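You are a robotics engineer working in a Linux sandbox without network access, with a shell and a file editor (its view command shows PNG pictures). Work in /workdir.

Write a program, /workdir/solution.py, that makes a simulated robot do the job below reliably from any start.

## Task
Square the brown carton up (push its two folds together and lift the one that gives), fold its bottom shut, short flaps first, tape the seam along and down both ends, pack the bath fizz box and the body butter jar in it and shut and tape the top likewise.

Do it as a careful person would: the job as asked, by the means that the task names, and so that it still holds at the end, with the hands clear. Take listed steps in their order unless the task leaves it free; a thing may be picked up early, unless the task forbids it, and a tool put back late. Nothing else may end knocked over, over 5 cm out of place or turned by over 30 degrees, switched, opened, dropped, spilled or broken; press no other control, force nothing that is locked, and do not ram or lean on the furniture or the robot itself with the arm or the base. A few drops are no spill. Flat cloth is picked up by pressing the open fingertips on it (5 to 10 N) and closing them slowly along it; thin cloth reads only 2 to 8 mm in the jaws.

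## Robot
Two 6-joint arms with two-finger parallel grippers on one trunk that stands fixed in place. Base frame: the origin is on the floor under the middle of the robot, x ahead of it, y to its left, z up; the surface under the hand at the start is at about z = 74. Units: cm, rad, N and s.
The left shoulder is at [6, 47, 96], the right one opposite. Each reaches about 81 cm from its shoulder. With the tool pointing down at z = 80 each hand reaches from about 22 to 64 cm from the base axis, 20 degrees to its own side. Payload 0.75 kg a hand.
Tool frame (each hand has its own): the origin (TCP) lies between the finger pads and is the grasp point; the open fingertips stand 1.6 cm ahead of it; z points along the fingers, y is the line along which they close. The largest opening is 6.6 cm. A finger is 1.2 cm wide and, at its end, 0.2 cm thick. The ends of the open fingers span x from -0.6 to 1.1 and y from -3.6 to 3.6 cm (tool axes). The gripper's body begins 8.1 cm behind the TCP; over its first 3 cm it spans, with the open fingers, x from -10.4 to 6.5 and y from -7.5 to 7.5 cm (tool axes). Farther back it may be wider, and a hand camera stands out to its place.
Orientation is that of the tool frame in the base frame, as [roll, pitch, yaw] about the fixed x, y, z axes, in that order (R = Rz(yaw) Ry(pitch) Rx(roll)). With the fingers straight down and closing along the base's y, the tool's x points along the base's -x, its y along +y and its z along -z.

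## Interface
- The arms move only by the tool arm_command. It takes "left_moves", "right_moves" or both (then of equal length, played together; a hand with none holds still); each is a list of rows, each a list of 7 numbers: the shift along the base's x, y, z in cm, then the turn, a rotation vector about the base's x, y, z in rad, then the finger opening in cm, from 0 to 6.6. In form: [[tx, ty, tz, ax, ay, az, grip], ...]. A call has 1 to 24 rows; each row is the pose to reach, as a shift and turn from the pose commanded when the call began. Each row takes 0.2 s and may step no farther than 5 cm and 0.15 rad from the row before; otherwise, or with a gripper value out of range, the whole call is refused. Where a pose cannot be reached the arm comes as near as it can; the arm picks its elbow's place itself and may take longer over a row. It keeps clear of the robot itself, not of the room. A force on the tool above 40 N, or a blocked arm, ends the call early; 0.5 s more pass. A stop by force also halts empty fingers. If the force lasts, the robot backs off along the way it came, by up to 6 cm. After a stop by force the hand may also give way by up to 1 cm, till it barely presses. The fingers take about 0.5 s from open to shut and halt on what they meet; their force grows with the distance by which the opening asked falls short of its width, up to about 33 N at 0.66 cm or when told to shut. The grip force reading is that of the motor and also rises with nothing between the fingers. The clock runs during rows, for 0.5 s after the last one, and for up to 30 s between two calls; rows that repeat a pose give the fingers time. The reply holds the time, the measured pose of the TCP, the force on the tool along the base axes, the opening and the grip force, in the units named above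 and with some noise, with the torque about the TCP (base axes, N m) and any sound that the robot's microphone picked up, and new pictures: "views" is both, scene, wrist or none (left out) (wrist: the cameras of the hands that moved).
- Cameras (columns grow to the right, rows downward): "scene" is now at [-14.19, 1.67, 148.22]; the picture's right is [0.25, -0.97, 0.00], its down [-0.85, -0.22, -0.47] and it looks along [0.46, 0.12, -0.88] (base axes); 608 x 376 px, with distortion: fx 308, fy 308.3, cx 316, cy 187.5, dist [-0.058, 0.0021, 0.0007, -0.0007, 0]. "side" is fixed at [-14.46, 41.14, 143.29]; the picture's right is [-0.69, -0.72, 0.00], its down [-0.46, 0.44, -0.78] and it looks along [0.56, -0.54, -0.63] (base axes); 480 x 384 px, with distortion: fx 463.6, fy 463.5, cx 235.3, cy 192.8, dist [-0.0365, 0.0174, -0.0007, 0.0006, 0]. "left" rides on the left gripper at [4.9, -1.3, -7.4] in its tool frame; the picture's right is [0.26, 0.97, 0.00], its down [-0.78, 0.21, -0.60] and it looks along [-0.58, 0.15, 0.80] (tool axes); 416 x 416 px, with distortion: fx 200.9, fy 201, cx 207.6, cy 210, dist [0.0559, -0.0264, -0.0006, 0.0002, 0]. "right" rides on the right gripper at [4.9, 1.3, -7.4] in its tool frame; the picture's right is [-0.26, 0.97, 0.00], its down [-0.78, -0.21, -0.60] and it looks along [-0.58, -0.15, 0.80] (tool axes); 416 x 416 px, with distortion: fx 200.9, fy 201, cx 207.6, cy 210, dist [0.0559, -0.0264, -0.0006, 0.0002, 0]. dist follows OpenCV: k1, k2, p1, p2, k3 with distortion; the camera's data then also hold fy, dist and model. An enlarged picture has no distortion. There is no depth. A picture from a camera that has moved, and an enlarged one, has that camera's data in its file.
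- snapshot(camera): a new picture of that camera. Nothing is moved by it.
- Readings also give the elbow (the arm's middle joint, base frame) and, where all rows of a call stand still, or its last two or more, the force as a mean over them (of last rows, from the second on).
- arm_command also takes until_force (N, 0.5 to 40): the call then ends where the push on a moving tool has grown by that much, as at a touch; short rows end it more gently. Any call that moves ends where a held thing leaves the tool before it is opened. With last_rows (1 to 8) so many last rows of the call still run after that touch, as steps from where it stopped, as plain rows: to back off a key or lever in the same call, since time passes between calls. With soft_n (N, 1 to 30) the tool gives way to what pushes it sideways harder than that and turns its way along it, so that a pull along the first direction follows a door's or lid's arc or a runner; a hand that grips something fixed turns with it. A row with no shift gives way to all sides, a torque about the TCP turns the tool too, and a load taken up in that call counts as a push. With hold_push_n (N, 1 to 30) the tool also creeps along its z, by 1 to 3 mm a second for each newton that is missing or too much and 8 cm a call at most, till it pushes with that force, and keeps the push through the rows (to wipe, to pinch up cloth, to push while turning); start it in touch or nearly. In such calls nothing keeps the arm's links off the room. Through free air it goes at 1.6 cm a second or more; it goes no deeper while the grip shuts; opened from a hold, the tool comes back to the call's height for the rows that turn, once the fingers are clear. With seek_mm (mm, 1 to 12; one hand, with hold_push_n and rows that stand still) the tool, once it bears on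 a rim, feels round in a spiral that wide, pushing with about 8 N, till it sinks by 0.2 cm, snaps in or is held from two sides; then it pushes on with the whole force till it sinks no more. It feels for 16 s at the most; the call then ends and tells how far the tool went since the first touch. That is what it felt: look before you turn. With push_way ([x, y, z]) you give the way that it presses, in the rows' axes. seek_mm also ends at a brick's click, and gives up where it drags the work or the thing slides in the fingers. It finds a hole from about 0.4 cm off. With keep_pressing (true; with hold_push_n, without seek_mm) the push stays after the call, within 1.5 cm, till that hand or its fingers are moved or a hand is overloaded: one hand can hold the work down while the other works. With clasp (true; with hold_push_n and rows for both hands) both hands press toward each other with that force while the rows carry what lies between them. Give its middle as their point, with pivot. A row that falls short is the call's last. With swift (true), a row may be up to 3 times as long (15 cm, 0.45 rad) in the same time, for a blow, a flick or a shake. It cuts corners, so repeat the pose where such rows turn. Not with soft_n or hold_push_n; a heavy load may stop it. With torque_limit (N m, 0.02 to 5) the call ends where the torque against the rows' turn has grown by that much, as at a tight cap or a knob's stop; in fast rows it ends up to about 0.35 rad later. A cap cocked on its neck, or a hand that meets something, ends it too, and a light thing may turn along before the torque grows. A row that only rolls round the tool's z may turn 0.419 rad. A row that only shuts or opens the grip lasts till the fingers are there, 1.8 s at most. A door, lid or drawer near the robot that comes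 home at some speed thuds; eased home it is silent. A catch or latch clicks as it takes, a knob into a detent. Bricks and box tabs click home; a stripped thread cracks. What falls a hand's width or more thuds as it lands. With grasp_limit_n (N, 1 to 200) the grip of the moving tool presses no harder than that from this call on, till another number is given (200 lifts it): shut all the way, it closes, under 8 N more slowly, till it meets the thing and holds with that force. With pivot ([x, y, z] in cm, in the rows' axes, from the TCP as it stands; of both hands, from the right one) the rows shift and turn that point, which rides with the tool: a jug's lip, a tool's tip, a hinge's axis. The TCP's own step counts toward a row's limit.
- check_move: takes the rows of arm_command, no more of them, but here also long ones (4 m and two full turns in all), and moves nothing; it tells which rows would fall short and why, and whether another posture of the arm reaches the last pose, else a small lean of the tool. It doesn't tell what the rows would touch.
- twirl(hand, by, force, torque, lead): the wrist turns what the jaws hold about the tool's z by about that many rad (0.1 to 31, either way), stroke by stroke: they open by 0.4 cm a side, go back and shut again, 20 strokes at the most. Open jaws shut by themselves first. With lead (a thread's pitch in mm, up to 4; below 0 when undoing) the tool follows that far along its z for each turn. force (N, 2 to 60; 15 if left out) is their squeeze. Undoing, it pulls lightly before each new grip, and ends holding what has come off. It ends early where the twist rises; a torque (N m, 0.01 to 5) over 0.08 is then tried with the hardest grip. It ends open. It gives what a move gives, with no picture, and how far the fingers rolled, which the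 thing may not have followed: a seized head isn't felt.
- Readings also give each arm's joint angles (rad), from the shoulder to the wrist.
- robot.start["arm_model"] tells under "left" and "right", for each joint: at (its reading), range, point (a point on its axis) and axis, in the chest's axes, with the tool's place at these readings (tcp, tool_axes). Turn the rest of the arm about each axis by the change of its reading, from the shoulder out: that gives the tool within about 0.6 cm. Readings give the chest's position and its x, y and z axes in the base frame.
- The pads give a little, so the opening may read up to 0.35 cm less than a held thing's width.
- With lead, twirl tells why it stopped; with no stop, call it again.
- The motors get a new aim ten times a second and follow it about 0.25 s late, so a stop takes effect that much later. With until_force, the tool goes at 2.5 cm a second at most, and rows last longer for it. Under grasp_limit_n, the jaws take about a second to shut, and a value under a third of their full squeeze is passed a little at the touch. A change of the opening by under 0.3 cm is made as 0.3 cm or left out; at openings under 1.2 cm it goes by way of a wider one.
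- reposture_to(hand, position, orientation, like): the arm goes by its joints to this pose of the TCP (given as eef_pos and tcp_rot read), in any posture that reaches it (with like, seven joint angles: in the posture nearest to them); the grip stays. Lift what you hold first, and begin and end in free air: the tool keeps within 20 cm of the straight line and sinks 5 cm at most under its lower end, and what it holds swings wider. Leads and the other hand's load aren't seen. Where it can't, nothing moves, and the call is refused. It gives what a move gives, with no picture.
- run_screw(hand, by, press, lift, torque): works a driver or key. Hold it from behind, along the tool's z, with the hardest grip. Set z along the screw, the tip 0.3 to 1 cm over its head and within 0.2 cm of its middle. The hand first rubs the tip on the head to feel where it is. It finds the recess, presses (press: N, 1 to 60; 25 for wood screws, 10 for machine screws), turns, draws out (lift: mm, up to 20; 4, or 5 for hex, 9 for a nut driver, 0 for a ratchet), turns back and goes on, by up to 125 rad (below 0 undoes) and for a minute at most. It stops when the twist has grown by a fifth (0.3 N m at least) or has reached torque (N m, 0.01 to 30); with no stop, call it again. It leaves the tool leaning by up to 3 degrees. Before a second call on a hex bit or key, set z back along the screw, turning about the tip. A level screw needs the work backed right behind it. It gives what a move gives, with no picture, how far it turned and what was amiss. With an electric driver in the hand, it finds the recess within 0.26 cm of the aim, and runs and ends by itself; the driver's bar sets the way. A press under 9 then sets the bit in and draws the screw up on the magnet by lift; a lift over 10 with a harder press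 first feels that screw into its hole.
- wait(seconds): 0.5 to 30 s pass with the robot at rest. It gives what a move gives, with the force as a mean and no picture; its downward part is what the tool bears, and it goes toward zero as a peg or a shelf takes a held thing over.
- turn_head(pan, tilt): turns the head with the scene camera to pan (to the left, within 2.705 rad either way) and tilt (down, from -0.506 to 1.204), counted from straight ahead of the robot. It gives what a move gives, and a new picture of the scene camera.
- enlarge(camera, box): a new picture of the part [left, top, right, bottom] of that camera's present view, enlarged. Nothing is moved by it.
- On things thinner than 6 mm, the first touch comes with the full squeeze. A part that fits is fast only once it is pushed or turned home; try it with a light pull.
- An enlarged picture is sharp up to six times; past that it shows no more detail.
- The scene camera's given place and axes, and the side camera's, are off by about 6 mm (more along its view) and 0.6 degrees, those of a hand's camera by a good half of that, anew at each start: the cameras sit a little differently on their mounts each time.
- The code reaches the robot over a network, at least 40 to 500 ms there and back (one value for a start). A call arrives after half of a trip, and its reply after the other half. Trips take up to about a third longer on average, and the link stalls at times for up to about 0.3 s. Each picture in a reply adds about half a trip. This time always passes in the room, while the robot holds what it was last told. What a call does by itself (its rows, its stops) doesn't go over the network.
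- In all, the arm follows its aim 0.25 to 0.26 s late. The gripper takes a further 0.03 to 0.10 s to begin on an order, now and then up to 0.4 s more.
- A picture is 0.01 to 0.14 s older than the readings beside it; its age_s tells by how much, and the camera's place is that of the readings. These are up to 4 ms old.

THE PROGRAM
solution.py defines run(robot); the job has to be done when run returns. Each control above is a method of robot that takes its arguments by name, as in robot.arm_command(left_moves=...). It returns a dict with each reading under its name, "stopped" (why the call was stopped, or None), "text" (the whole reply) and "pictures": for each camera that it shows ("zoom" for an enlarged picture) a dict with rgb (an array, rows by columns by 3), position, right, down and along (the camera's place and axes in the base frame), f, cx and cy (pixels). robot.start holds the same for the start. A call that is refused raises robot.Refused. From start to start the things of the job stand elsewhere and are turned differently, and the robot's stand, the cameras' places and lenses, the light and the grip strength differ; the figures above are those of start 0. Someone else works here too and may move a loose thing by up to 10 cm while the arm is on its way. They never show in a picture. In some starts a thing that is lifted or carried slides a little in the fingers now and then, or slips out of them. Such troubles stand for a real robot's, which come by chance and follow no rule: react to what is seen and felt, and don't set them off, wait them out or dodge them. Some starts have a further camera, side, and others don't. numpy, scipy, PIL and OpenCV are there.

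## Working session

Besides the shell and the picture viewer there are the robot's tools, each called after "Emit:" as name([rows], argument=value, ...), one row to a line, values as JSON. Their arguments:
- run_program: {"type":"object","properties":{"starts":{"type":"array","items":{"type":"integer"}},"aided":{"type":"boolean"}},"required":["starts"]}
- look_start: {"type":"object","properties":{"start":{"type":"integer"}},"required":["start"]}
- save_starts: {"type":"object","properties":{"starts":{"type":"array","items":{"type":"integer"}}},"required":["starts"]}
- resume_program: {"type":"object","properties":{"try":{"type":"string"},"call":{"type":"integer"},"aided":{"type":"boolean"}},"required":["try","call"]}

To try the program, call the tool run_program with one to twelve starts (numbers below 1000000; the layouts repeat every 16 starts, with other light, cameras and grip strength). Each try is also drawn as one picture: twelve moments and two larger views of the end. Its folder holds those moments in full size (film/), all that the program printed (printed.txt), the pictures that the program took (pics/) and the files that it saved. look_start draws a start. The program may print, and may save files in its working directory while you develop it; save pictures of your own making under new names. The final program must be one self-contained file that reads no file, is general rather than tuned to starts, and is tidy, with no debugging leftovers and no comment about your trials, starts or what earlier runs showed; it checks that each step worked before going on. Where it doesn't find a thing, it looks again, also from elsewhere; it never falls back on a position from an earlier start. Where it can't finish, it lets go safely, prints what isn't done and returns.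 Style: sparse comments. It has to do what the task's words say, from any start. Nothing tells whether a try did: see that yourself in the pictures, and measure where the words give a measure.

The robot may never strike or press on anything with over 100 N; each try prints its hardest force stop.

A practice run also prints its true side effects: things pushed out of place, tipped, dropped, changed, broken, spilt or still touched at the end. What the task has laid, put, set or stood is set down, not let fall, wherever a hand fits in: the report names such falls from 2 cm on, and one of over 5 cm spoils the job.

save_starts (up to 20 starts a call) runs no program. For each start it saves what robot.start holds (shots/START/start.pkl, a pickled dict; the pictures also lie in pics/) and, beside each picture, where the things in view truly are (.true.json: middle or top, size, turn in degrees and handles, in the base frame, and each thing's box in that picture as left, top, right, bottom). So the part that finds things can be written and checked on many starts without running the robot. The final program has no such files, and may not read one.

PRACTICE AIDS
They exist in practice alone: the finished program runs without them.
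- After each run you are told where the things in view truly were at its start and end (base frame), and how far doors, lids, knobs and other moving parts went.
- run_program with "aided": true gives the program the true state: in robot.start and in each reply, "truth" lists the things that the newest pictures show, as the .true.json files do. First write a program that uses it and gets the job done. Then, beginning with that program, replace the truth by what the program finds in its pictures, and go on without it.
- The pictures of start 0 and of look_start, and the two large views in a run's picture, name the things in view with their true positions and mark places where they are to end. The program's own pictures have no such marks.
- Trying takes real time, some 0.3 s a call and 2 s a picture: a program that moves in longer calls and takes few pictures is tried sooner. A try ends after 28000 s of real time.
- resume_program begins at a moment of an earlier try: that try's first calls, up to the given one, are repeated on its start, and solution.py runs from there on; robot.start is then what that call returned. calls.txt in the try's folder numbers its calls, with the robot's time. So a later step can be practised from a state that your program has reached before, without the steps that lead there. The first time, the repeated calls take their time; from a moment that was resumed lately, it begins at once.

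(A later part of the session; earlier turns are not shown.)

```bash
cd /workdir && wc -l dev/*.py && cat dev/core.py
```

```text
    25 dev/an.py
   329 dev/core.py
   236 dev/core_old.py
   115 dev/dbg.py
    21 dev/e1.py
    88 dev/e10.py
    87 dev/e11.py
    42 dev/e12.py
    45 dev/e13.py
    64 dev/e14.py
    60 dev/e15.py
    61 dev/e16.py
    62 dev/e17.py
    83 dev/e18.py
    31 dev/e2.py
    17 dev/e3.py
    32 dev/e4.py
    53 dev/e5.py
    23 dev/e6.py
    19 dev/e7.py
    48 dev/e8.py
    85 dev/e9.py
    25 dev/fric.py
   123 dev/hooks.py
   458 dev/job.py
    24 dev/kin.py
    26 dev/lay.py
    99 dev/lib0.py
    45 dev/mock.py
    13 dev/qmap.py
    18 dev/reach.py
    26 dev/reach2.py
    21 dev/stiff.py
    41 dev/stub.py
    51 dev/things.py
    19 dev/x.py
    30 dev/x1.py
  2645 total
from dataclasses import dataclass, replace

import cv2
import numpy as np
from scipy.spatial.transform import Rotation as Rot

HANDS = ('left', 'right')
X, Y, Z = np.eye(3)
TIP = 1.6
STIFFNESS = np.array([130, 300, 400, 45, 80, 30]) * 100


class Trouble(Exception):
    """A step that cannot be carried out."""


class Stopped(Trouble):
    """A move that ended on force, or because a held thing was lost."""


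def vec(*v):
    return np.array(v, float)


def unit(v):
    v = np.asarray(v, float)
    return v / np.linalg.norm(v)


def expm(w):
    return cv2.Rodrigues(np.asarray(w, float))[0]


def logm(R):
    return Rot.from_matrix(R).as_rotvec()


def turn(axis, deg):
    return expm(unit(axis) * np.radians(deg))


def heading(deg):
    return turn(Z, deg) @ X


def frame(z, x=None, y=None):
    z = unit(z)
    if x is None:
        x = np.cross(y, z)
    x = unit(x - z * (x @ z))
    return np.column_stack([x, np.cross(z, x), z])


DOWN = frame(-Z, y=Y)


def about_y(a):
    return expm(Y * a)


def about_z(a):
    return expm(Z * a)


class Arm:
    """Kinematics of one arm, and the lag that friction gives its joints."""

    def __init__(self, start, side):
        model = start['arm_model'][side]
        self.used = [i for i, a in enumerate(model['axis']) if np.any(a)]
        points = np.array(model['point'])[self.used] + start['chest position']
        self.limits = np.array(model['range'])[self.used]
        self.shoulder = points[1]
        self.upper = np.linalg.norm(points[2] - points[1])
        self.fore = np.linalg.norm(points[4] - points[2])
        self.hand = np.linalg.norm(vec(*model['tcp']) + start['chest position'] - points[4])
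        rise = (points[2] - points[1])[2] / self.upper
        self.crook = np.arccos(rise) - model['at'][self.used[1]]
        self.sense = np.sign(model['axis'][0][2])
        self.grip = start[side + '_opening']
        self.trim = np.zeros((2, 6))

    def links(self, q):
        """Elbow, wrist, and the tool's position and orientation."""
        s = self.sense
        base = about_z(s * q[0])
        fore = base @ about_y(q[1] + q[2])
        R = fore @ about_z(s * q[3]) @ about_y(q[4]) @ about_z(s * q[5])
        elbow = self.shoulder + self.upper * (base @ about_y(q[1] + self.crook))[:, 2]
        wrist = elbow + self.fore * fore[:, 2]
        return elbow, wrist, wrist + self.hand * R[:, 2], R

    def fk(self, q):
        return self.links(q)[2:]

    def ik(self, p, R, bend=1):
        """Joints with the wrist bent the given way, or None."""
        w = p - self.hand * R[:, 2] - self.shoulder
        d, a, b = np.linalg.norm(w), self.upper, self.fore
        if not 10 < d < a + b - 0.5:
            return None
        aim, drop = np.arctan2(w[1], w[0]), np.arccos(w[2] / d)
        q2 = drop - np.arccos((a * a + d * d - b * b) / (2 * a * d)) - self.crook
        pitch = drop + np.arccos((b * b + d * d - a * a) / (2 * b * d))
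        M = (about_z(aim) @ about_y(pitch)).T @ R
        s = self.sense
        q = vec(s * aim, q2, pitch - q2, s * np.arctan2(bend * M[1, 2], bend * M[0, 2]),
                bend * np.arccos(np.clip(M[2, 2], -1, 1)), s * np.arctan2(bend * M[2, 1], -bend * M[2, 0]))
        return q if self.slack(q) > 0.04 else None

    def within(self, p, R, grip):
        """Draws a pose that is a little too far away back toward the shoulder."""
        back = unit(self.shoulder + self.hand * R[:, 2] - p)
        for d in np.arange(0, 4, 0.25):
            if self.nearest(p + (d - 0.25) * back, R, self.q) is not None:
                return p + d * back, R, grip
        return p, R, grip

    def slack(self, q):
        return min((q - self.limits[:, 0]).min(), (self.limits[:, 1] - q).min())

    def nearest(self, p, R, q):
        found = [s for s in (self.ik(p, R, 1), self.ik(p, R, -1)) if s is not None]
        return min(found, key=lambda s: np.abs(s - q).max(), default=None)

    def flex(self, q, load):
        """How far the joints give while the fingertips push with this force."""
        if not load.any():
            return 0
        tips = np.array([p + TIP * R[:, 2] for p, R in map(self.fk, q + np.eye(7, 6) / 1e4)])
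        return 1e4 * (tips[:6] - tips[6]) @ load / STIFFNESS

    def lag_band(self, q):
        reach = np.hypot(*(self.links(q)[1] - self.shoulder)[:2])
        return vec((-4, 1, -3, -6, -5, -6), (3, 8 + 0.8 * reach, 17, 3, 6, 4)) / 1e3 + self.trim


class Rig:
    """Cartesian moves of both arms, with their friction made up for."""

    def __init__(self, robot):
        self.robot = robot
        self.read = robot.start
        self.cams = dict(robot.start.get('pictures') or {})
        self.arm = {h: Arm(robot.start, h) for h in HANDS}
        for h in HANDS:
            self.sync(h)

    def pos(self, h):
        return vec(*self.read[h + '_eef_pos'])

    def rot(self, h):
        return Rot.from_euler('xyz', self.read[h + '_tcp_rot']).as_matrix()

    def tip(self, h):
        return self.pos(h) + TIP * self.rot(h)[:, 2]

    def joints(self, h):
        return np.array(self.read[h + '_joint angles'])[self.arm[h].used]

    def force(self, h):
        return vec(*self.read[h + '_force'])

    def opening(self, h):
        return self.read[h + '_opening']

    def lag(self, h):
        return self.pos(h) - self.arm[h].p

    def take(self, reply):
        if 'left_eef_pos' in reply:
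            self.read = reply
        self.cams.update(reply.get('pictures') or {})
        return reply

    def sync(self, h):
        """After a stop the arm holds where it is."""
        a = self.arm[h]
        a.q, a.load = self.joints(h), np.zeros(3)
        a.off = np.mean(a.lag_band(a.q), axis=0)
        a.p, a.R = a.fk(a.q)
        a.sent = a.fk(a.q - a.off)

    def repose(self, h, q=None):
        """Goes to these joints by the robot's own means; the commanded pose is then known."""
        a = self.arm[h]
        q = self.joints(h) if q is None else q
        p, R = a.fk(q)
        like = np.zeros(7)
        like[a.used] = q
        self.take(self.robot.reposture_to(hand=h, position=p.tolist(), like=like.tolist(),
                                          orientation=Rot.from_matrix(R).as_euler('xyz').tolist()))
        self.sync(h)
        a.sent, a.off = (p, R), a.q - q

    def stretch(self, start, aim, speed, spin, free):
        """Joints, row by row: along a straight line, or (`free`) by the joints."""
        ends = {h: self.arm[h].fk(q) for h, q in start.items()}
        swing = {h: logm(aim[h][1] @ ends[h][1].T) for h in start}

        def joints(h, k, near):
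            a, (p, R) = self.arm[h], ends[h]
            if free:
                q = a.ik(*aim[h][:2], np.sign(start[h][4]))
                q = None if q is None else start[h] + (q - start[h]) * k
            else:
                q = a.nearest(p + (aim[h][0] - p) * k, expm(swing[h] * k) @ R, near)
            if q is None:
                raise Trouble(f'the {h} hand cannot reach {np.round(aim[h][0])}')
            return q

        n = max(max(np.linalg.norm(aim[h][0] - ends[h][0]) / speed,
                    np.linalg.norm(swing[h]) / spin) for h in start)
        n = max(1, int(np.ceil(n / 0.2 - 1e-3)))
        rows, done, todo = [start], 0.0, [k / n for k in range(n, 0, -1)]
        while todo:
            row = {h: joints(h, todo[-1], rows[-1][h]) for h in start}
            if max(np.abs(row[h] - rows[-1][h]).max() for h in start) < 0.22:
                rows.append(row)
                done = todo.pop()
            elif todo[-1] - done > 0.002:
                todo.append((done + todo[-1]) / 2)
            else:
                raise Trouble('a wrist would have to flip over')
        return rows[1:]

    def plan(self, paths, speed, spin, free, loads):
        """Rows of (aim, joints, lag, pose to send, grip, load) for each hand."""
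        rows = {h: [] for h in paths}
        last = {h: (self.arm[h].p, self.arm[h].R, self.arm[h].grip) for h in paths}
        q, off = ({h: getattr(self.arm[h], key) for h in paths} for key in ('q', 'off'))
        for step in zip(*paths.values()):
            last = {h: self.arm[h].within(*(old if new is None else new for new, old in zip(s, last[h])))
                    for h, s in zip(paths, step)}
            for row in self.stretch(dict(q), last, speed, spin, free):
                for h, new in row.items():
                    a = self.arm[h]
                    low, high = a.lag_band(new)
                    off[h] = np.clip(off[h] - 6 * (new - q[h]), np.minimum(low, off[h]), np.maximum(high, off[h]))
                    q[h] = new
                    rows[h].append((new, off[h], last[h][2]))
        for h, track in rows.items():
            a = self.arm[h]
            ramp = np.linspace(a.load, loads.get(h, a.load), len(track) + 1)[1:]
            rows[h] = [(a.fk(q), q, off, a.fk(q - off + a.flex(q, load)), grip, load)
                       for (q, off, grip), load in zip(track, ramp)]
        return rows

    def move(self, paths, speed=14.0, spin=0.55, free=False, loads=None, **options):
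        """Follows lists of (position, orientation, grip), None for 'as it is'. False if stopped."""
        for h in paths if free else ():
            self.arm[h].trim[:] = 0
        rows = self.plan(paths, min(speed, 20), min(spin, 0.65), free, loads or {})
        sent = {h: self.arm[h].sent for h in rows}
        ready = []
        for step in zip(*rows.values()):
            step = dict(zip(rows, step))
            swing = {h: logm(r[3][1] @ sent[h][1].T) for h, r in step.items()}
            n = int(max(max(np.linalg.norm(r[3][0] - sent[h][0]) / 4.9, np.linalg.norm(swing[h]) / 0.148)
                        for h, r in step.items())) + 1
            for k in range(1, n + 1):
                ready.append({h: (*r[:3], (sent[h][0] + (r[3][0] - sent[h][0]) * k / n,
                                           expm(swing[h] * k / n) @ sent[h][1]), *r[4:])
                              for h, r in step.items()})
            sent = {h: r[3] for h, r in step.items()}
        for i in range(0, len(ready), 24):
            part = ready[i:i + 24]
            moves = {h + '_moves': [[*(r[h][3][0] - self.arm[h].sent[0]).tolist(),
                                     *logm(r[h][3][1] @ self.arm[h].sent[1].T).tolist(),
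                                     float(np.clip(r[h][4], 0, 6.6))] for r in part] for h in rows}
            reply = self.take(self.robot.arm_command(**moves, **options))
            for h, r in part[-1].items():
                a = self.arm[h]
                (a.p, a.R), a.q, a.off, a.sent, a.grip, a.load = r
            short = [h for h in rows if any(k.startswith(h + ' hand out of reach') for k in reply)]
            if reply['stopped'] or short:
                for h in rows if reply['stopped'] else short:
                    self.sync(h)
                return False
        return True

    def swing(self, poses, bend, **options):
        """Goes by the joints to poses with the wrists bent the given way."""
        before, after = {}, {}
        for h, (p, R, grip) in poses.items():
            a = self.arm[h]
            q = a.ik(p, R, bend)
            if q is None:
                raise Trouble(f'the {h} hand cannot reach {np.round(p)}')
            if a.q[4] * bend < 0:
                ways = np.clip((bend * vec(-0.3, 0.3) - a.q[4]) / (q[4] - a.q[4]), 0, 1)
                near, after[h] = (a.q + (q - a.q) * k for k in ways)
                before[h] = [(*a.fk(near), grip)]
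        if before:
            self.move(before, free=True, **options)
        for h, q in after.items():
            self.repose(h, q)
        return self.move({h: [pose] for h, pose in poses.items()}, free=True, **options)

    def go(self, h, p=None, R=None, grip=None, **options):
        return self.move({h: [(p, R, grip)]}, **options)

    def shift(self, h, d, **options):
        return self.go(h, self.arm[h].p + d, **options)

    def settle(self, *hands):
        """In free air: takes up what the hands are still off their aims."""
        for h in hands:
            a = self.arm[h]
            now = self.joints(h)
            band, lag = a.lag_band(now), a.off + now - a.q
            for edge, out in enumerate((-1, 1)):
                beyond = out * (lag - band[edge])
                a.trim[edge] += out * np.where(beyond > 0, beyond, beyond / 2 * (out * (a.off - band[edge]) > -1e-4))
            a.q, a.off = now, lag
        self.move({h: [(None, None, None)] for h in hands})


def project(cam, points):
    d = np.asarray(points, float) - cam['position']
    depth = d @ cam['along']
    x, y = d @ cam['right'] / depth, d @ cam['down'] / depth
    if 'dist' in cam:
        k1, k2, p1, p2, k3 = cam['dist']
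        r2 = x * x + y * y
        s = 1 + k1 * r2 + k2 * r2 ** 2 + k3 * r2 ** 3
        x, y = (x * s + 2 * p1 * x * y + p2 * (r2 + 2 * x * x),
                y * s + p1 * (r2 + 2 * y * y) + 2 * p2 * x * y)
    return np.stack([cam['cx'] + cam['f'] * x, cam['cy'] + cam.get('fy', cam['f']) * y], -1)
```

```bash
cd /workdir && cat dev/things.py dev/stub.py dev/hooks.py res.py lg.sh
```

```text
TABLE = 74.0
SIDE = {'left': 1, 'right': -1}
LYING, BOTTOM_UP, TOP_UP = 0, 90, 270
ROLLER = vec(23.5, -3.4, 0)


def wrap(deg, period=360):
    return (deg + period / 2) % period - period / 2


def bearing(v):
    return np.degrees(np.arctan2(v[1], v[0]))


@dataclass
class Flat:
    """The flat carton; yaw points from the short panel on top to the long one."""
    mid: np.ndarray
    yaw: float


@dataclass
class Carton:
    """The opened carton. Flaps are the upper left, right, far and near one; 90 is shut."""
    mid: np.ndarray
    yaw: float
    roll: float
    skew: float = 0.0
    flaps: tuple = (0, 0, 0, 0)

    @property
    def U(self):
        return heading(self.yaw)

    @property
    def V(self):
        return heading(self.yaw + 90)

    def at(self, u, v, h):
        """A point along, across and above the middle of the rim."""
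        return self.mid + u * self.U + v * self.V + (h + (15.8 if self.roll == BOTTOM_UP else 8.4)) * Z


@dataclass
class Good:
    """A thing to pack: the middle of its top, the heading of its length, and its height."""
    top: np.ndarray
    yaw: float
    height: float


class Eyes:
    def __init__(self,rig): self.rig=rig
    def view(self,P,half,kind,**more):
        g=self.rig; c=g.cams['scene']; H,W=c['rgb'].shape[:2]
        u,v=project(c,P); hw=half*c['f']/((P-c['position'])@c['along'])
        box=[int(max(0,u-hw)),int(max(0,v-hw)),int(min(W,u+hw)),int(min(H,v+hw))]
        z=g.take(g.robot.enlarge(camera='scene',box=box))['pictures']['zoom']; record(g,kind,z,**more); return truth(g)
    def head(self,pan,tilt):
        g=self.rig; g.take(g.robot.turn_head(pan=pan,tilt=tilt)); record(g,'scene',g.cams['scene'],pan=pan,tilt=tilt)
    def calibrate(self):
        for pan,tilt in((0.7,1.2),(-0.7,1.2),(0,1.2),(0,0.85)): self.head(pan,tilt)
        self.start=truth(self.rig); self.moved=None
    def flat(self):
        g=self.rig; g.take(g.robot.snapshot(camera='scene')); record(g,'scene',g.cams['scene'])
        if MOCK:
            t=self.start['brown carton']; f=Flat(vec(*t['centre'][:2],TABLE)+7.5*heading(t['yaw']),t['yaw'])
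            if self.moved: f=Flat(*self.moved)
            return f
        t=carton_truth(truth(g)); t=carton_truth(self.view(t.c,25,'flat'))
        return Flat(vec(*t.c[:2],TABLE),bearing(t.R[:,0]))
    def carton(self,guess):
        T=self.view(guess.mid+(11 if guess.roll!=TOP_UP else 8)*Z,21,'carton',guess=guess)
        if MOCK: return replace(guess,skew=0)
        c=true_carton(T)
        if c.roll==LYING and c.skew>60: return None
        return c
    def gun(self,guess=None):
        g=self.rig
        if guess is None:
            if not MOCK: g.take(g.robot.snapshot(camera='scene')); record(g,'scene',g.cams['scene'])
            t=truth(g).get('red tape gun') or self.start['red tape gun']; guess=vec(*t['handles'][0]),turn(Z,t['yaw'])
        T=self.view(guess[0]+guess[1]@vec(9,1.5,0),19,'gun',guess=guess)
        return guess if MOCK else gun_truth(T,guess[1]) or guess
    def good(self,name):
        n={'box':'bath fizz box','jar':'body butter jar'}[name]; t=self.start[n]
        t=self.view(vec(*t['centre']),13,name).get(n,t)
        return Good(vec(*t['centre'][:2],t['foot_top_z'][1]),t['yaw'],t['size'][2])
    def wrist(self,name):
        g=self.rig; g.take(g.robot.snapshot(camera='left')); record(g,'wrist_'+name,g.cams['left']); self.good(name)

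import json, pickle, os, sys, re, traceback
np.set_printoptions(precision=2, suppress=True, linewidth=160)
MOCK='mock' in os.getcwd()
def log(*a):
    with open('log.txt','a') as f: print(*a, file=f)
def truth(g): return {t['name']:t for t in g.read.get('truth') or []}
def fmt(v,d=1): return ','.join(f'{x:.{d}f}' for x in v)
WALLS=('front','right','back','left')
def parts_model(c,R,th,fl):
    d=vec(np.cos(th),0,np.sin(th)); n=vec(-np.sin(th),0,np.cos(th)); out={}
    for w,mid,inw,h in(('front',-7.525*d,Z,4.3),('back',7.525*d,-Z,4.3),('right',10.5*X,n,3.9),('left',-10.5*X,-n,3.9)):
        m=mid-0.175*inw
        out['brown carton'+('' if w=='front' else f' {w} wall'),'centre']=m
        for e,s in(('top',1),('bottom',-1)):
            f=np.radians(fl.get((w,e),0)); p=m+s*h*Y
            out[f'brown carton {w} {e} flap','pivot']=p; out[f'brown carton {w} {e} flap','centre']=p+3.8*(s*Y*np.cos(f)+inw*np.sin(f))
    return {k:c+R@v for k,v in out.items()}
class CT: pass
def carton_truth(T):
    fl={(w,e):T[f'brown carton {w} {e} flap']['now'] for w in WALLS for e in('top','bottom') if f'brown carton {w} {e} flap' in T}
    ths=[T[f'brown carton {w} wall']['now'] if w!='back' else 180-T['brown carton back wall']['now'] for w in WALLS[1:] if f'brown carton {w} wall' in T]
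    best=None
    for th in ([np.mean(ths)] if ths else range(0,136,1)):
        M=parts_model(np.zeros(3),np.eye(3),np.radians(th),fl); K=[k for k in M if k[0] in T and k[1] in T[k[0]]]
        if len(K)<3: return None
        A=np.array([M[k] for k in K]); B=np.array([T[k[0]][k[1]] for k in K]); a,b=A.mean(0),B.mean(0)
        r,e=Rot.align_vectors(B-b,A-a)
        if best is None or e<best[0]: best=(e,th,r.as_matrix(),b-r.as_matrix()@a)
    t=CT(); t.err,t.th,t.R,t.c=best; t.fl=fl; return t
def true_carton(T):
    t=carton_truth(T)
    if t is None: return None
    top=t.R[:,1]; mid=vec(t.c[0],t.c[1],TABLE)
    if abs(top[2])<0.7: return Carton(mid,bearing(top),LYING,90-t.th)
    U=t.R[:,0]*np.sign(t.R[0,0]); V=np.cross(Z,U); e='top' if top[2]>0 else 'bottom'
    short=t.R@vec(np.cos(np.radians(t.th)),0,np.sin(np.radians(t.th))); s=np.sign(short@V)
    order=(('back','front') if s>0 else ('front','back'))+(('right','left') if t.R[0,0]>0 else ('left','right'))
    return Carton(mid,bearing(U),TOP_UP if top[2]>0 else BOTTOM_UP,wrap(bearing(short*s)-bearing(V)),tuple(t.fl.get((w,e),np.nan) for w in order))
def gun_truth(T,R0):
    from scipy.optimize import least_squares
    t=T.get('red tape gun')
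    if not t: return None
    c,o=vec(*t['centre']),vec(*t['handles'][0])
    def res(w):
        R=expm(w)@R0; dy=(np.arctan2(R[1,0],R[0,0])-np.radians(t['yaw'])+np.pi)%(2*np.pi)-np.pi
        return np.r_[(R@vec(9.34,1.70,0)-(c-o))/0.05, dy*np.hypot(*R[:2,0])/0.006, (np.arccos(np.clip(R[2,2],-1,1))-np.radians(t['tilt']))/0.006, w/0.2]
    R=expm(least_squares(res,np.zeros(3)).x)@R0
    return (o+c-R@vec(9.34,1.70,0))/2, R
JOB=[None]
def caller():
    f=sys._getframe(2); names=[]
    while f:
        if f.f_code.co_name not in('move','path','both','fly','go','shift','run','swing','<lambda>','park','logged','look','gauge','view','carry') and f.f_locals.get('self') is not None and not names:
            if isinstance(f.f_locals['self'],Job): return f'{f.f_code.co_name}:{f.f_lineno-getattr(Job,f.f_code.co_name,f).__code__.co_firstlineno if hasattr(Job,f.f_code.co_name) else 0}'
        f=f.f_back
    return '?'
def cstate(g,tag='',hands=HANDS):
    T=truth(g); t=carton_truth(T); out=f"{tag} t={g.read['clock']:.0f} "; job=JOB[0]; c=None
    if t:
        c=true_carton(T); out+=f"c={fmt(t.c)} y{c.yaw:.0f} th={t.th:.0f} "
        tilt=np.degrees(np.arcsin(np.clip(t.R[2,1],-1,1)))
        if c.roll==LYING: out+=f"e1z={t.R[2,0]:.2f} "
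        else: out+='F['+' '.join('-' if np.isnan(f) else f'{f:.0f}' for f in c.flaps)+'] '
        if 1.5<abs(tilt)<88.5: out+=f'pitch={tilt:.0f} '
    for h in hands:
        p=g.tip(h)
        if c and c.roll!=LYING: p=(p-c.at(0,0,0))@np.column_stack([c.U,c.V,Z])
        out+=f"| {h[0]} {fmt(p)} e={fmt(g.lag(h))} F={fmt(g.force(h),0)} "
        if g.arm[h].grip==0 and g.opening(h)>0.3: out+=f'o={g.opening(h):.1f} '
    if job and job.held and g.opening('right')>1 and g.arm['right'].grip==0:
        m=gun_truth(T,g.rot('right')@job.held[1])
        if m and c:
            F=np.column_stack([c.U,c.V,Z]); est=g.pos('right')+g.rot('right')@(job.held[0]+job.held[1]@ROLLER); r=m[0]+m[1]@ROLLER
            out+=f"| roller {fmt((r-c.at(0,0,0))@F)} d={fmt((r-est)@F)} lean={np.degrees(np.arctan2(m[1][:,0]@c.U,-m[1][2,0])):.0f} ax={fmt(m[1][:,2]@F,2)} "
    if 'pack' in tag:
        for n in('bath fizz box','body butter jar'):
            if n in T and c: out+=f"| {n[-3:]} {fmt((vec(*T[n]['centre'])-c.at(0,0,0))@np.column_stack([c.U,c.V,Z]))} t{T[n]['tilt']} "
    log(out+(' STOP '+g.read['stopped'][11:90] if g.read['stopped'] else '')+''.join(' SHORT '+str(v)[:110] for k,v in g.read.items() if 'out of reach' in k)+''.join(f' {k}={v}' for k,v in g.read.items() if k=='heard'))
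    with open('truth.jsonl','a') as fo: fo.write(json.dumps({'tag':tag,'t':g.read['clock'],'truth':g.read.get('truth'),'aim':{h:[g.arm[h].p.tolist(),g.arm[h].R.tolist()] for h in HANDS},'sent':{h:[v.tolist() for v in g.arm[h].sent] for h in HANDS},'r':{k:v for k,v in g.read.items() if k not in('pictures','truth','arm_model','text')}})+'\n')
_move=Rig.move
def logged(self,paths,*a,**k):
    ok=_move(self,paths,*a,**k); cstate(self,caller(),tuple(paths)); return ok
Rig.move=logged
def plain(o):
    if isinstance(o,(Carton,Flat,Good)): return ('@'+type(o).__name__,dict(o.__dict__))
    return o
def unplain(o):
    if isinstance(o,tuple) and len(o)==2 and isinstance(o[0],str) and o[0][:1]=='@': return globals()[o[0][1:]](**o[1])
    return o
def record(g,kind,cam,**more):
    n=len([f for f in os.listdir('.') if f.startswith('look_')])
    cv2.imwrite(f'img_{n:03d}.png',cam['rgb'][...,::-1])
    pickle.dump({'kind':kind,'tag':caller(),'cam':{k:v for k,v in cam.items() if k!='rgb'},'truth':truth(g),'read':{k:v for k,v in g.read.items() if k not in('pictures','truth','arm_model','text')},**{k:plain(v) for k,v in more.items()}},open(f'look_{n:03d}.pkl','wb'))
def save_ck(job,name):
    g=job.rig; g.take(g.robot.wait(seconds=0.5))
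    pickle.dump({'arm':{h:dict(g.arm[h].__dict__) for h in HANDS},'cams':g.cams,'read':g.read,'job':{k:plain(v) for k,v in job.__dict__.items() if k not in('rig','eyes')},'eyes':{k:plain(v) for k,v in job.eyes.__dict__.items() if k!='rig'}},open(f'ck_{name}.pkl','wb'))
    log(f"CK {name} {g.read['clock']}")
def load_ck(robot,path):
    d=pickle.load(open(path,'rb')); g=Rig.__new__(Rig); g.robot=robot; g.read=robot.start if 'left_eef_pos' in robot.start and not MOCK else d['read']; g.cams=d['cams']; g.arm={}
    for h in HANDS:
        g.arm[h]=Arm.__new__(Arm); g.arm[h].__dict__.update(d['arm'][h])
        if MOCK: robot.q[h]=g.arm[h].q; robot.cmd[h]=g.arm[h].sent
    job=Job.__new__(Job); job.rig=g; job.eyes=Eyes(g); job.__dict__.update({k:unplain(v) for k,v in d['job'].items()}); job.eyes.__dict__.update({k:unplain(v) for k,v in d['eyes'].items()})
    return job
def run(robot):
    job=load_ck(robot,CK) if CK else Job(robot); JOB[0]=job
    for i,name in enumerate(STEPS):
        if i<=STAGE or i>LAST: continue
        log(f'== {i} {name}')
        try: getattr(job,name)()
        except Exception as e:
            log('FAILED',traceback.format_exc()[-900:]); print('FAILED in',name,repr(e)[:150])
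            if MOCK: raise
            return
        save_ck(job,str(i))
if MOCK:
    _drag=Job.drag
    def drag(self,flat,goal,angle):
        _drag(self,flat,goal,angle); self.eyes.moved=(goal,flat.yaw+angle)
    Job.drag=drag
    Job.squeeze=lambda self,hands,across,first,last,pinch:(self.both(hands((first+last)/2)),(first+last)/2)[1]
    _lift=Job.lift_fold; Job.lift_fold=lambda self,*a:(_lift(self,*a),self.both({h:tip_at(a[0].mid+SIDE[h]*17.2*Y+(0.3 if h=="left" else 7)*Z,inward(h,0,20),0) for h in HANDS}),True)[2]
#!/usr/bin/env python3
"""res.py FILES LAST [RUN STAGE] : builds solution.py, prints the call number to resume from"""
import sys,re,os,glob
src=''.join(open(f'/workdir/dev/{n}.py').read() for n in sys.argv[1].split(','))+f'\nLAST={sys.argv[2]}\n'
if len(sys.argv)>3:
    run=sys.argv[3]; d=f'/workdir/runs/{run}'
    t=float(re.search(rf'CK {sys.argv[4]} (\S+)',open(d+'/log.txt').read()).group(1))
    L=[l.split() for l in open(d+'/calls.txt') if l[0].isdigit()]
    k=min((l for l in L if 'wait' in l),key=lambda l:abs(float(l[1])-t)); print('resume',run,'call',k)
    src+=f"\nCK={d+'/ck_'+sys.argv[4]+'.pkl'!r}\nSTAGE={sys.argv[4]}\n"
else: src+="\nCK=None\nSTAGE=-1\n"
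open('/workdir/solution.py','w').write(src)
#!/bin/bash
# lg.sh RUN PATTERN [head N]
grep -E "$2" runs/$1/log.txt | sed -E 's/e1z=[-0-9.]* //; s/ t=[0-9]+//; s/-0\.0/0/g; s/^([a-z]{4})[a-z_]*:/\1:/; s/the force on the tool passed.*//' | cut -c1-${4:-170} | head -${3:-40}
```

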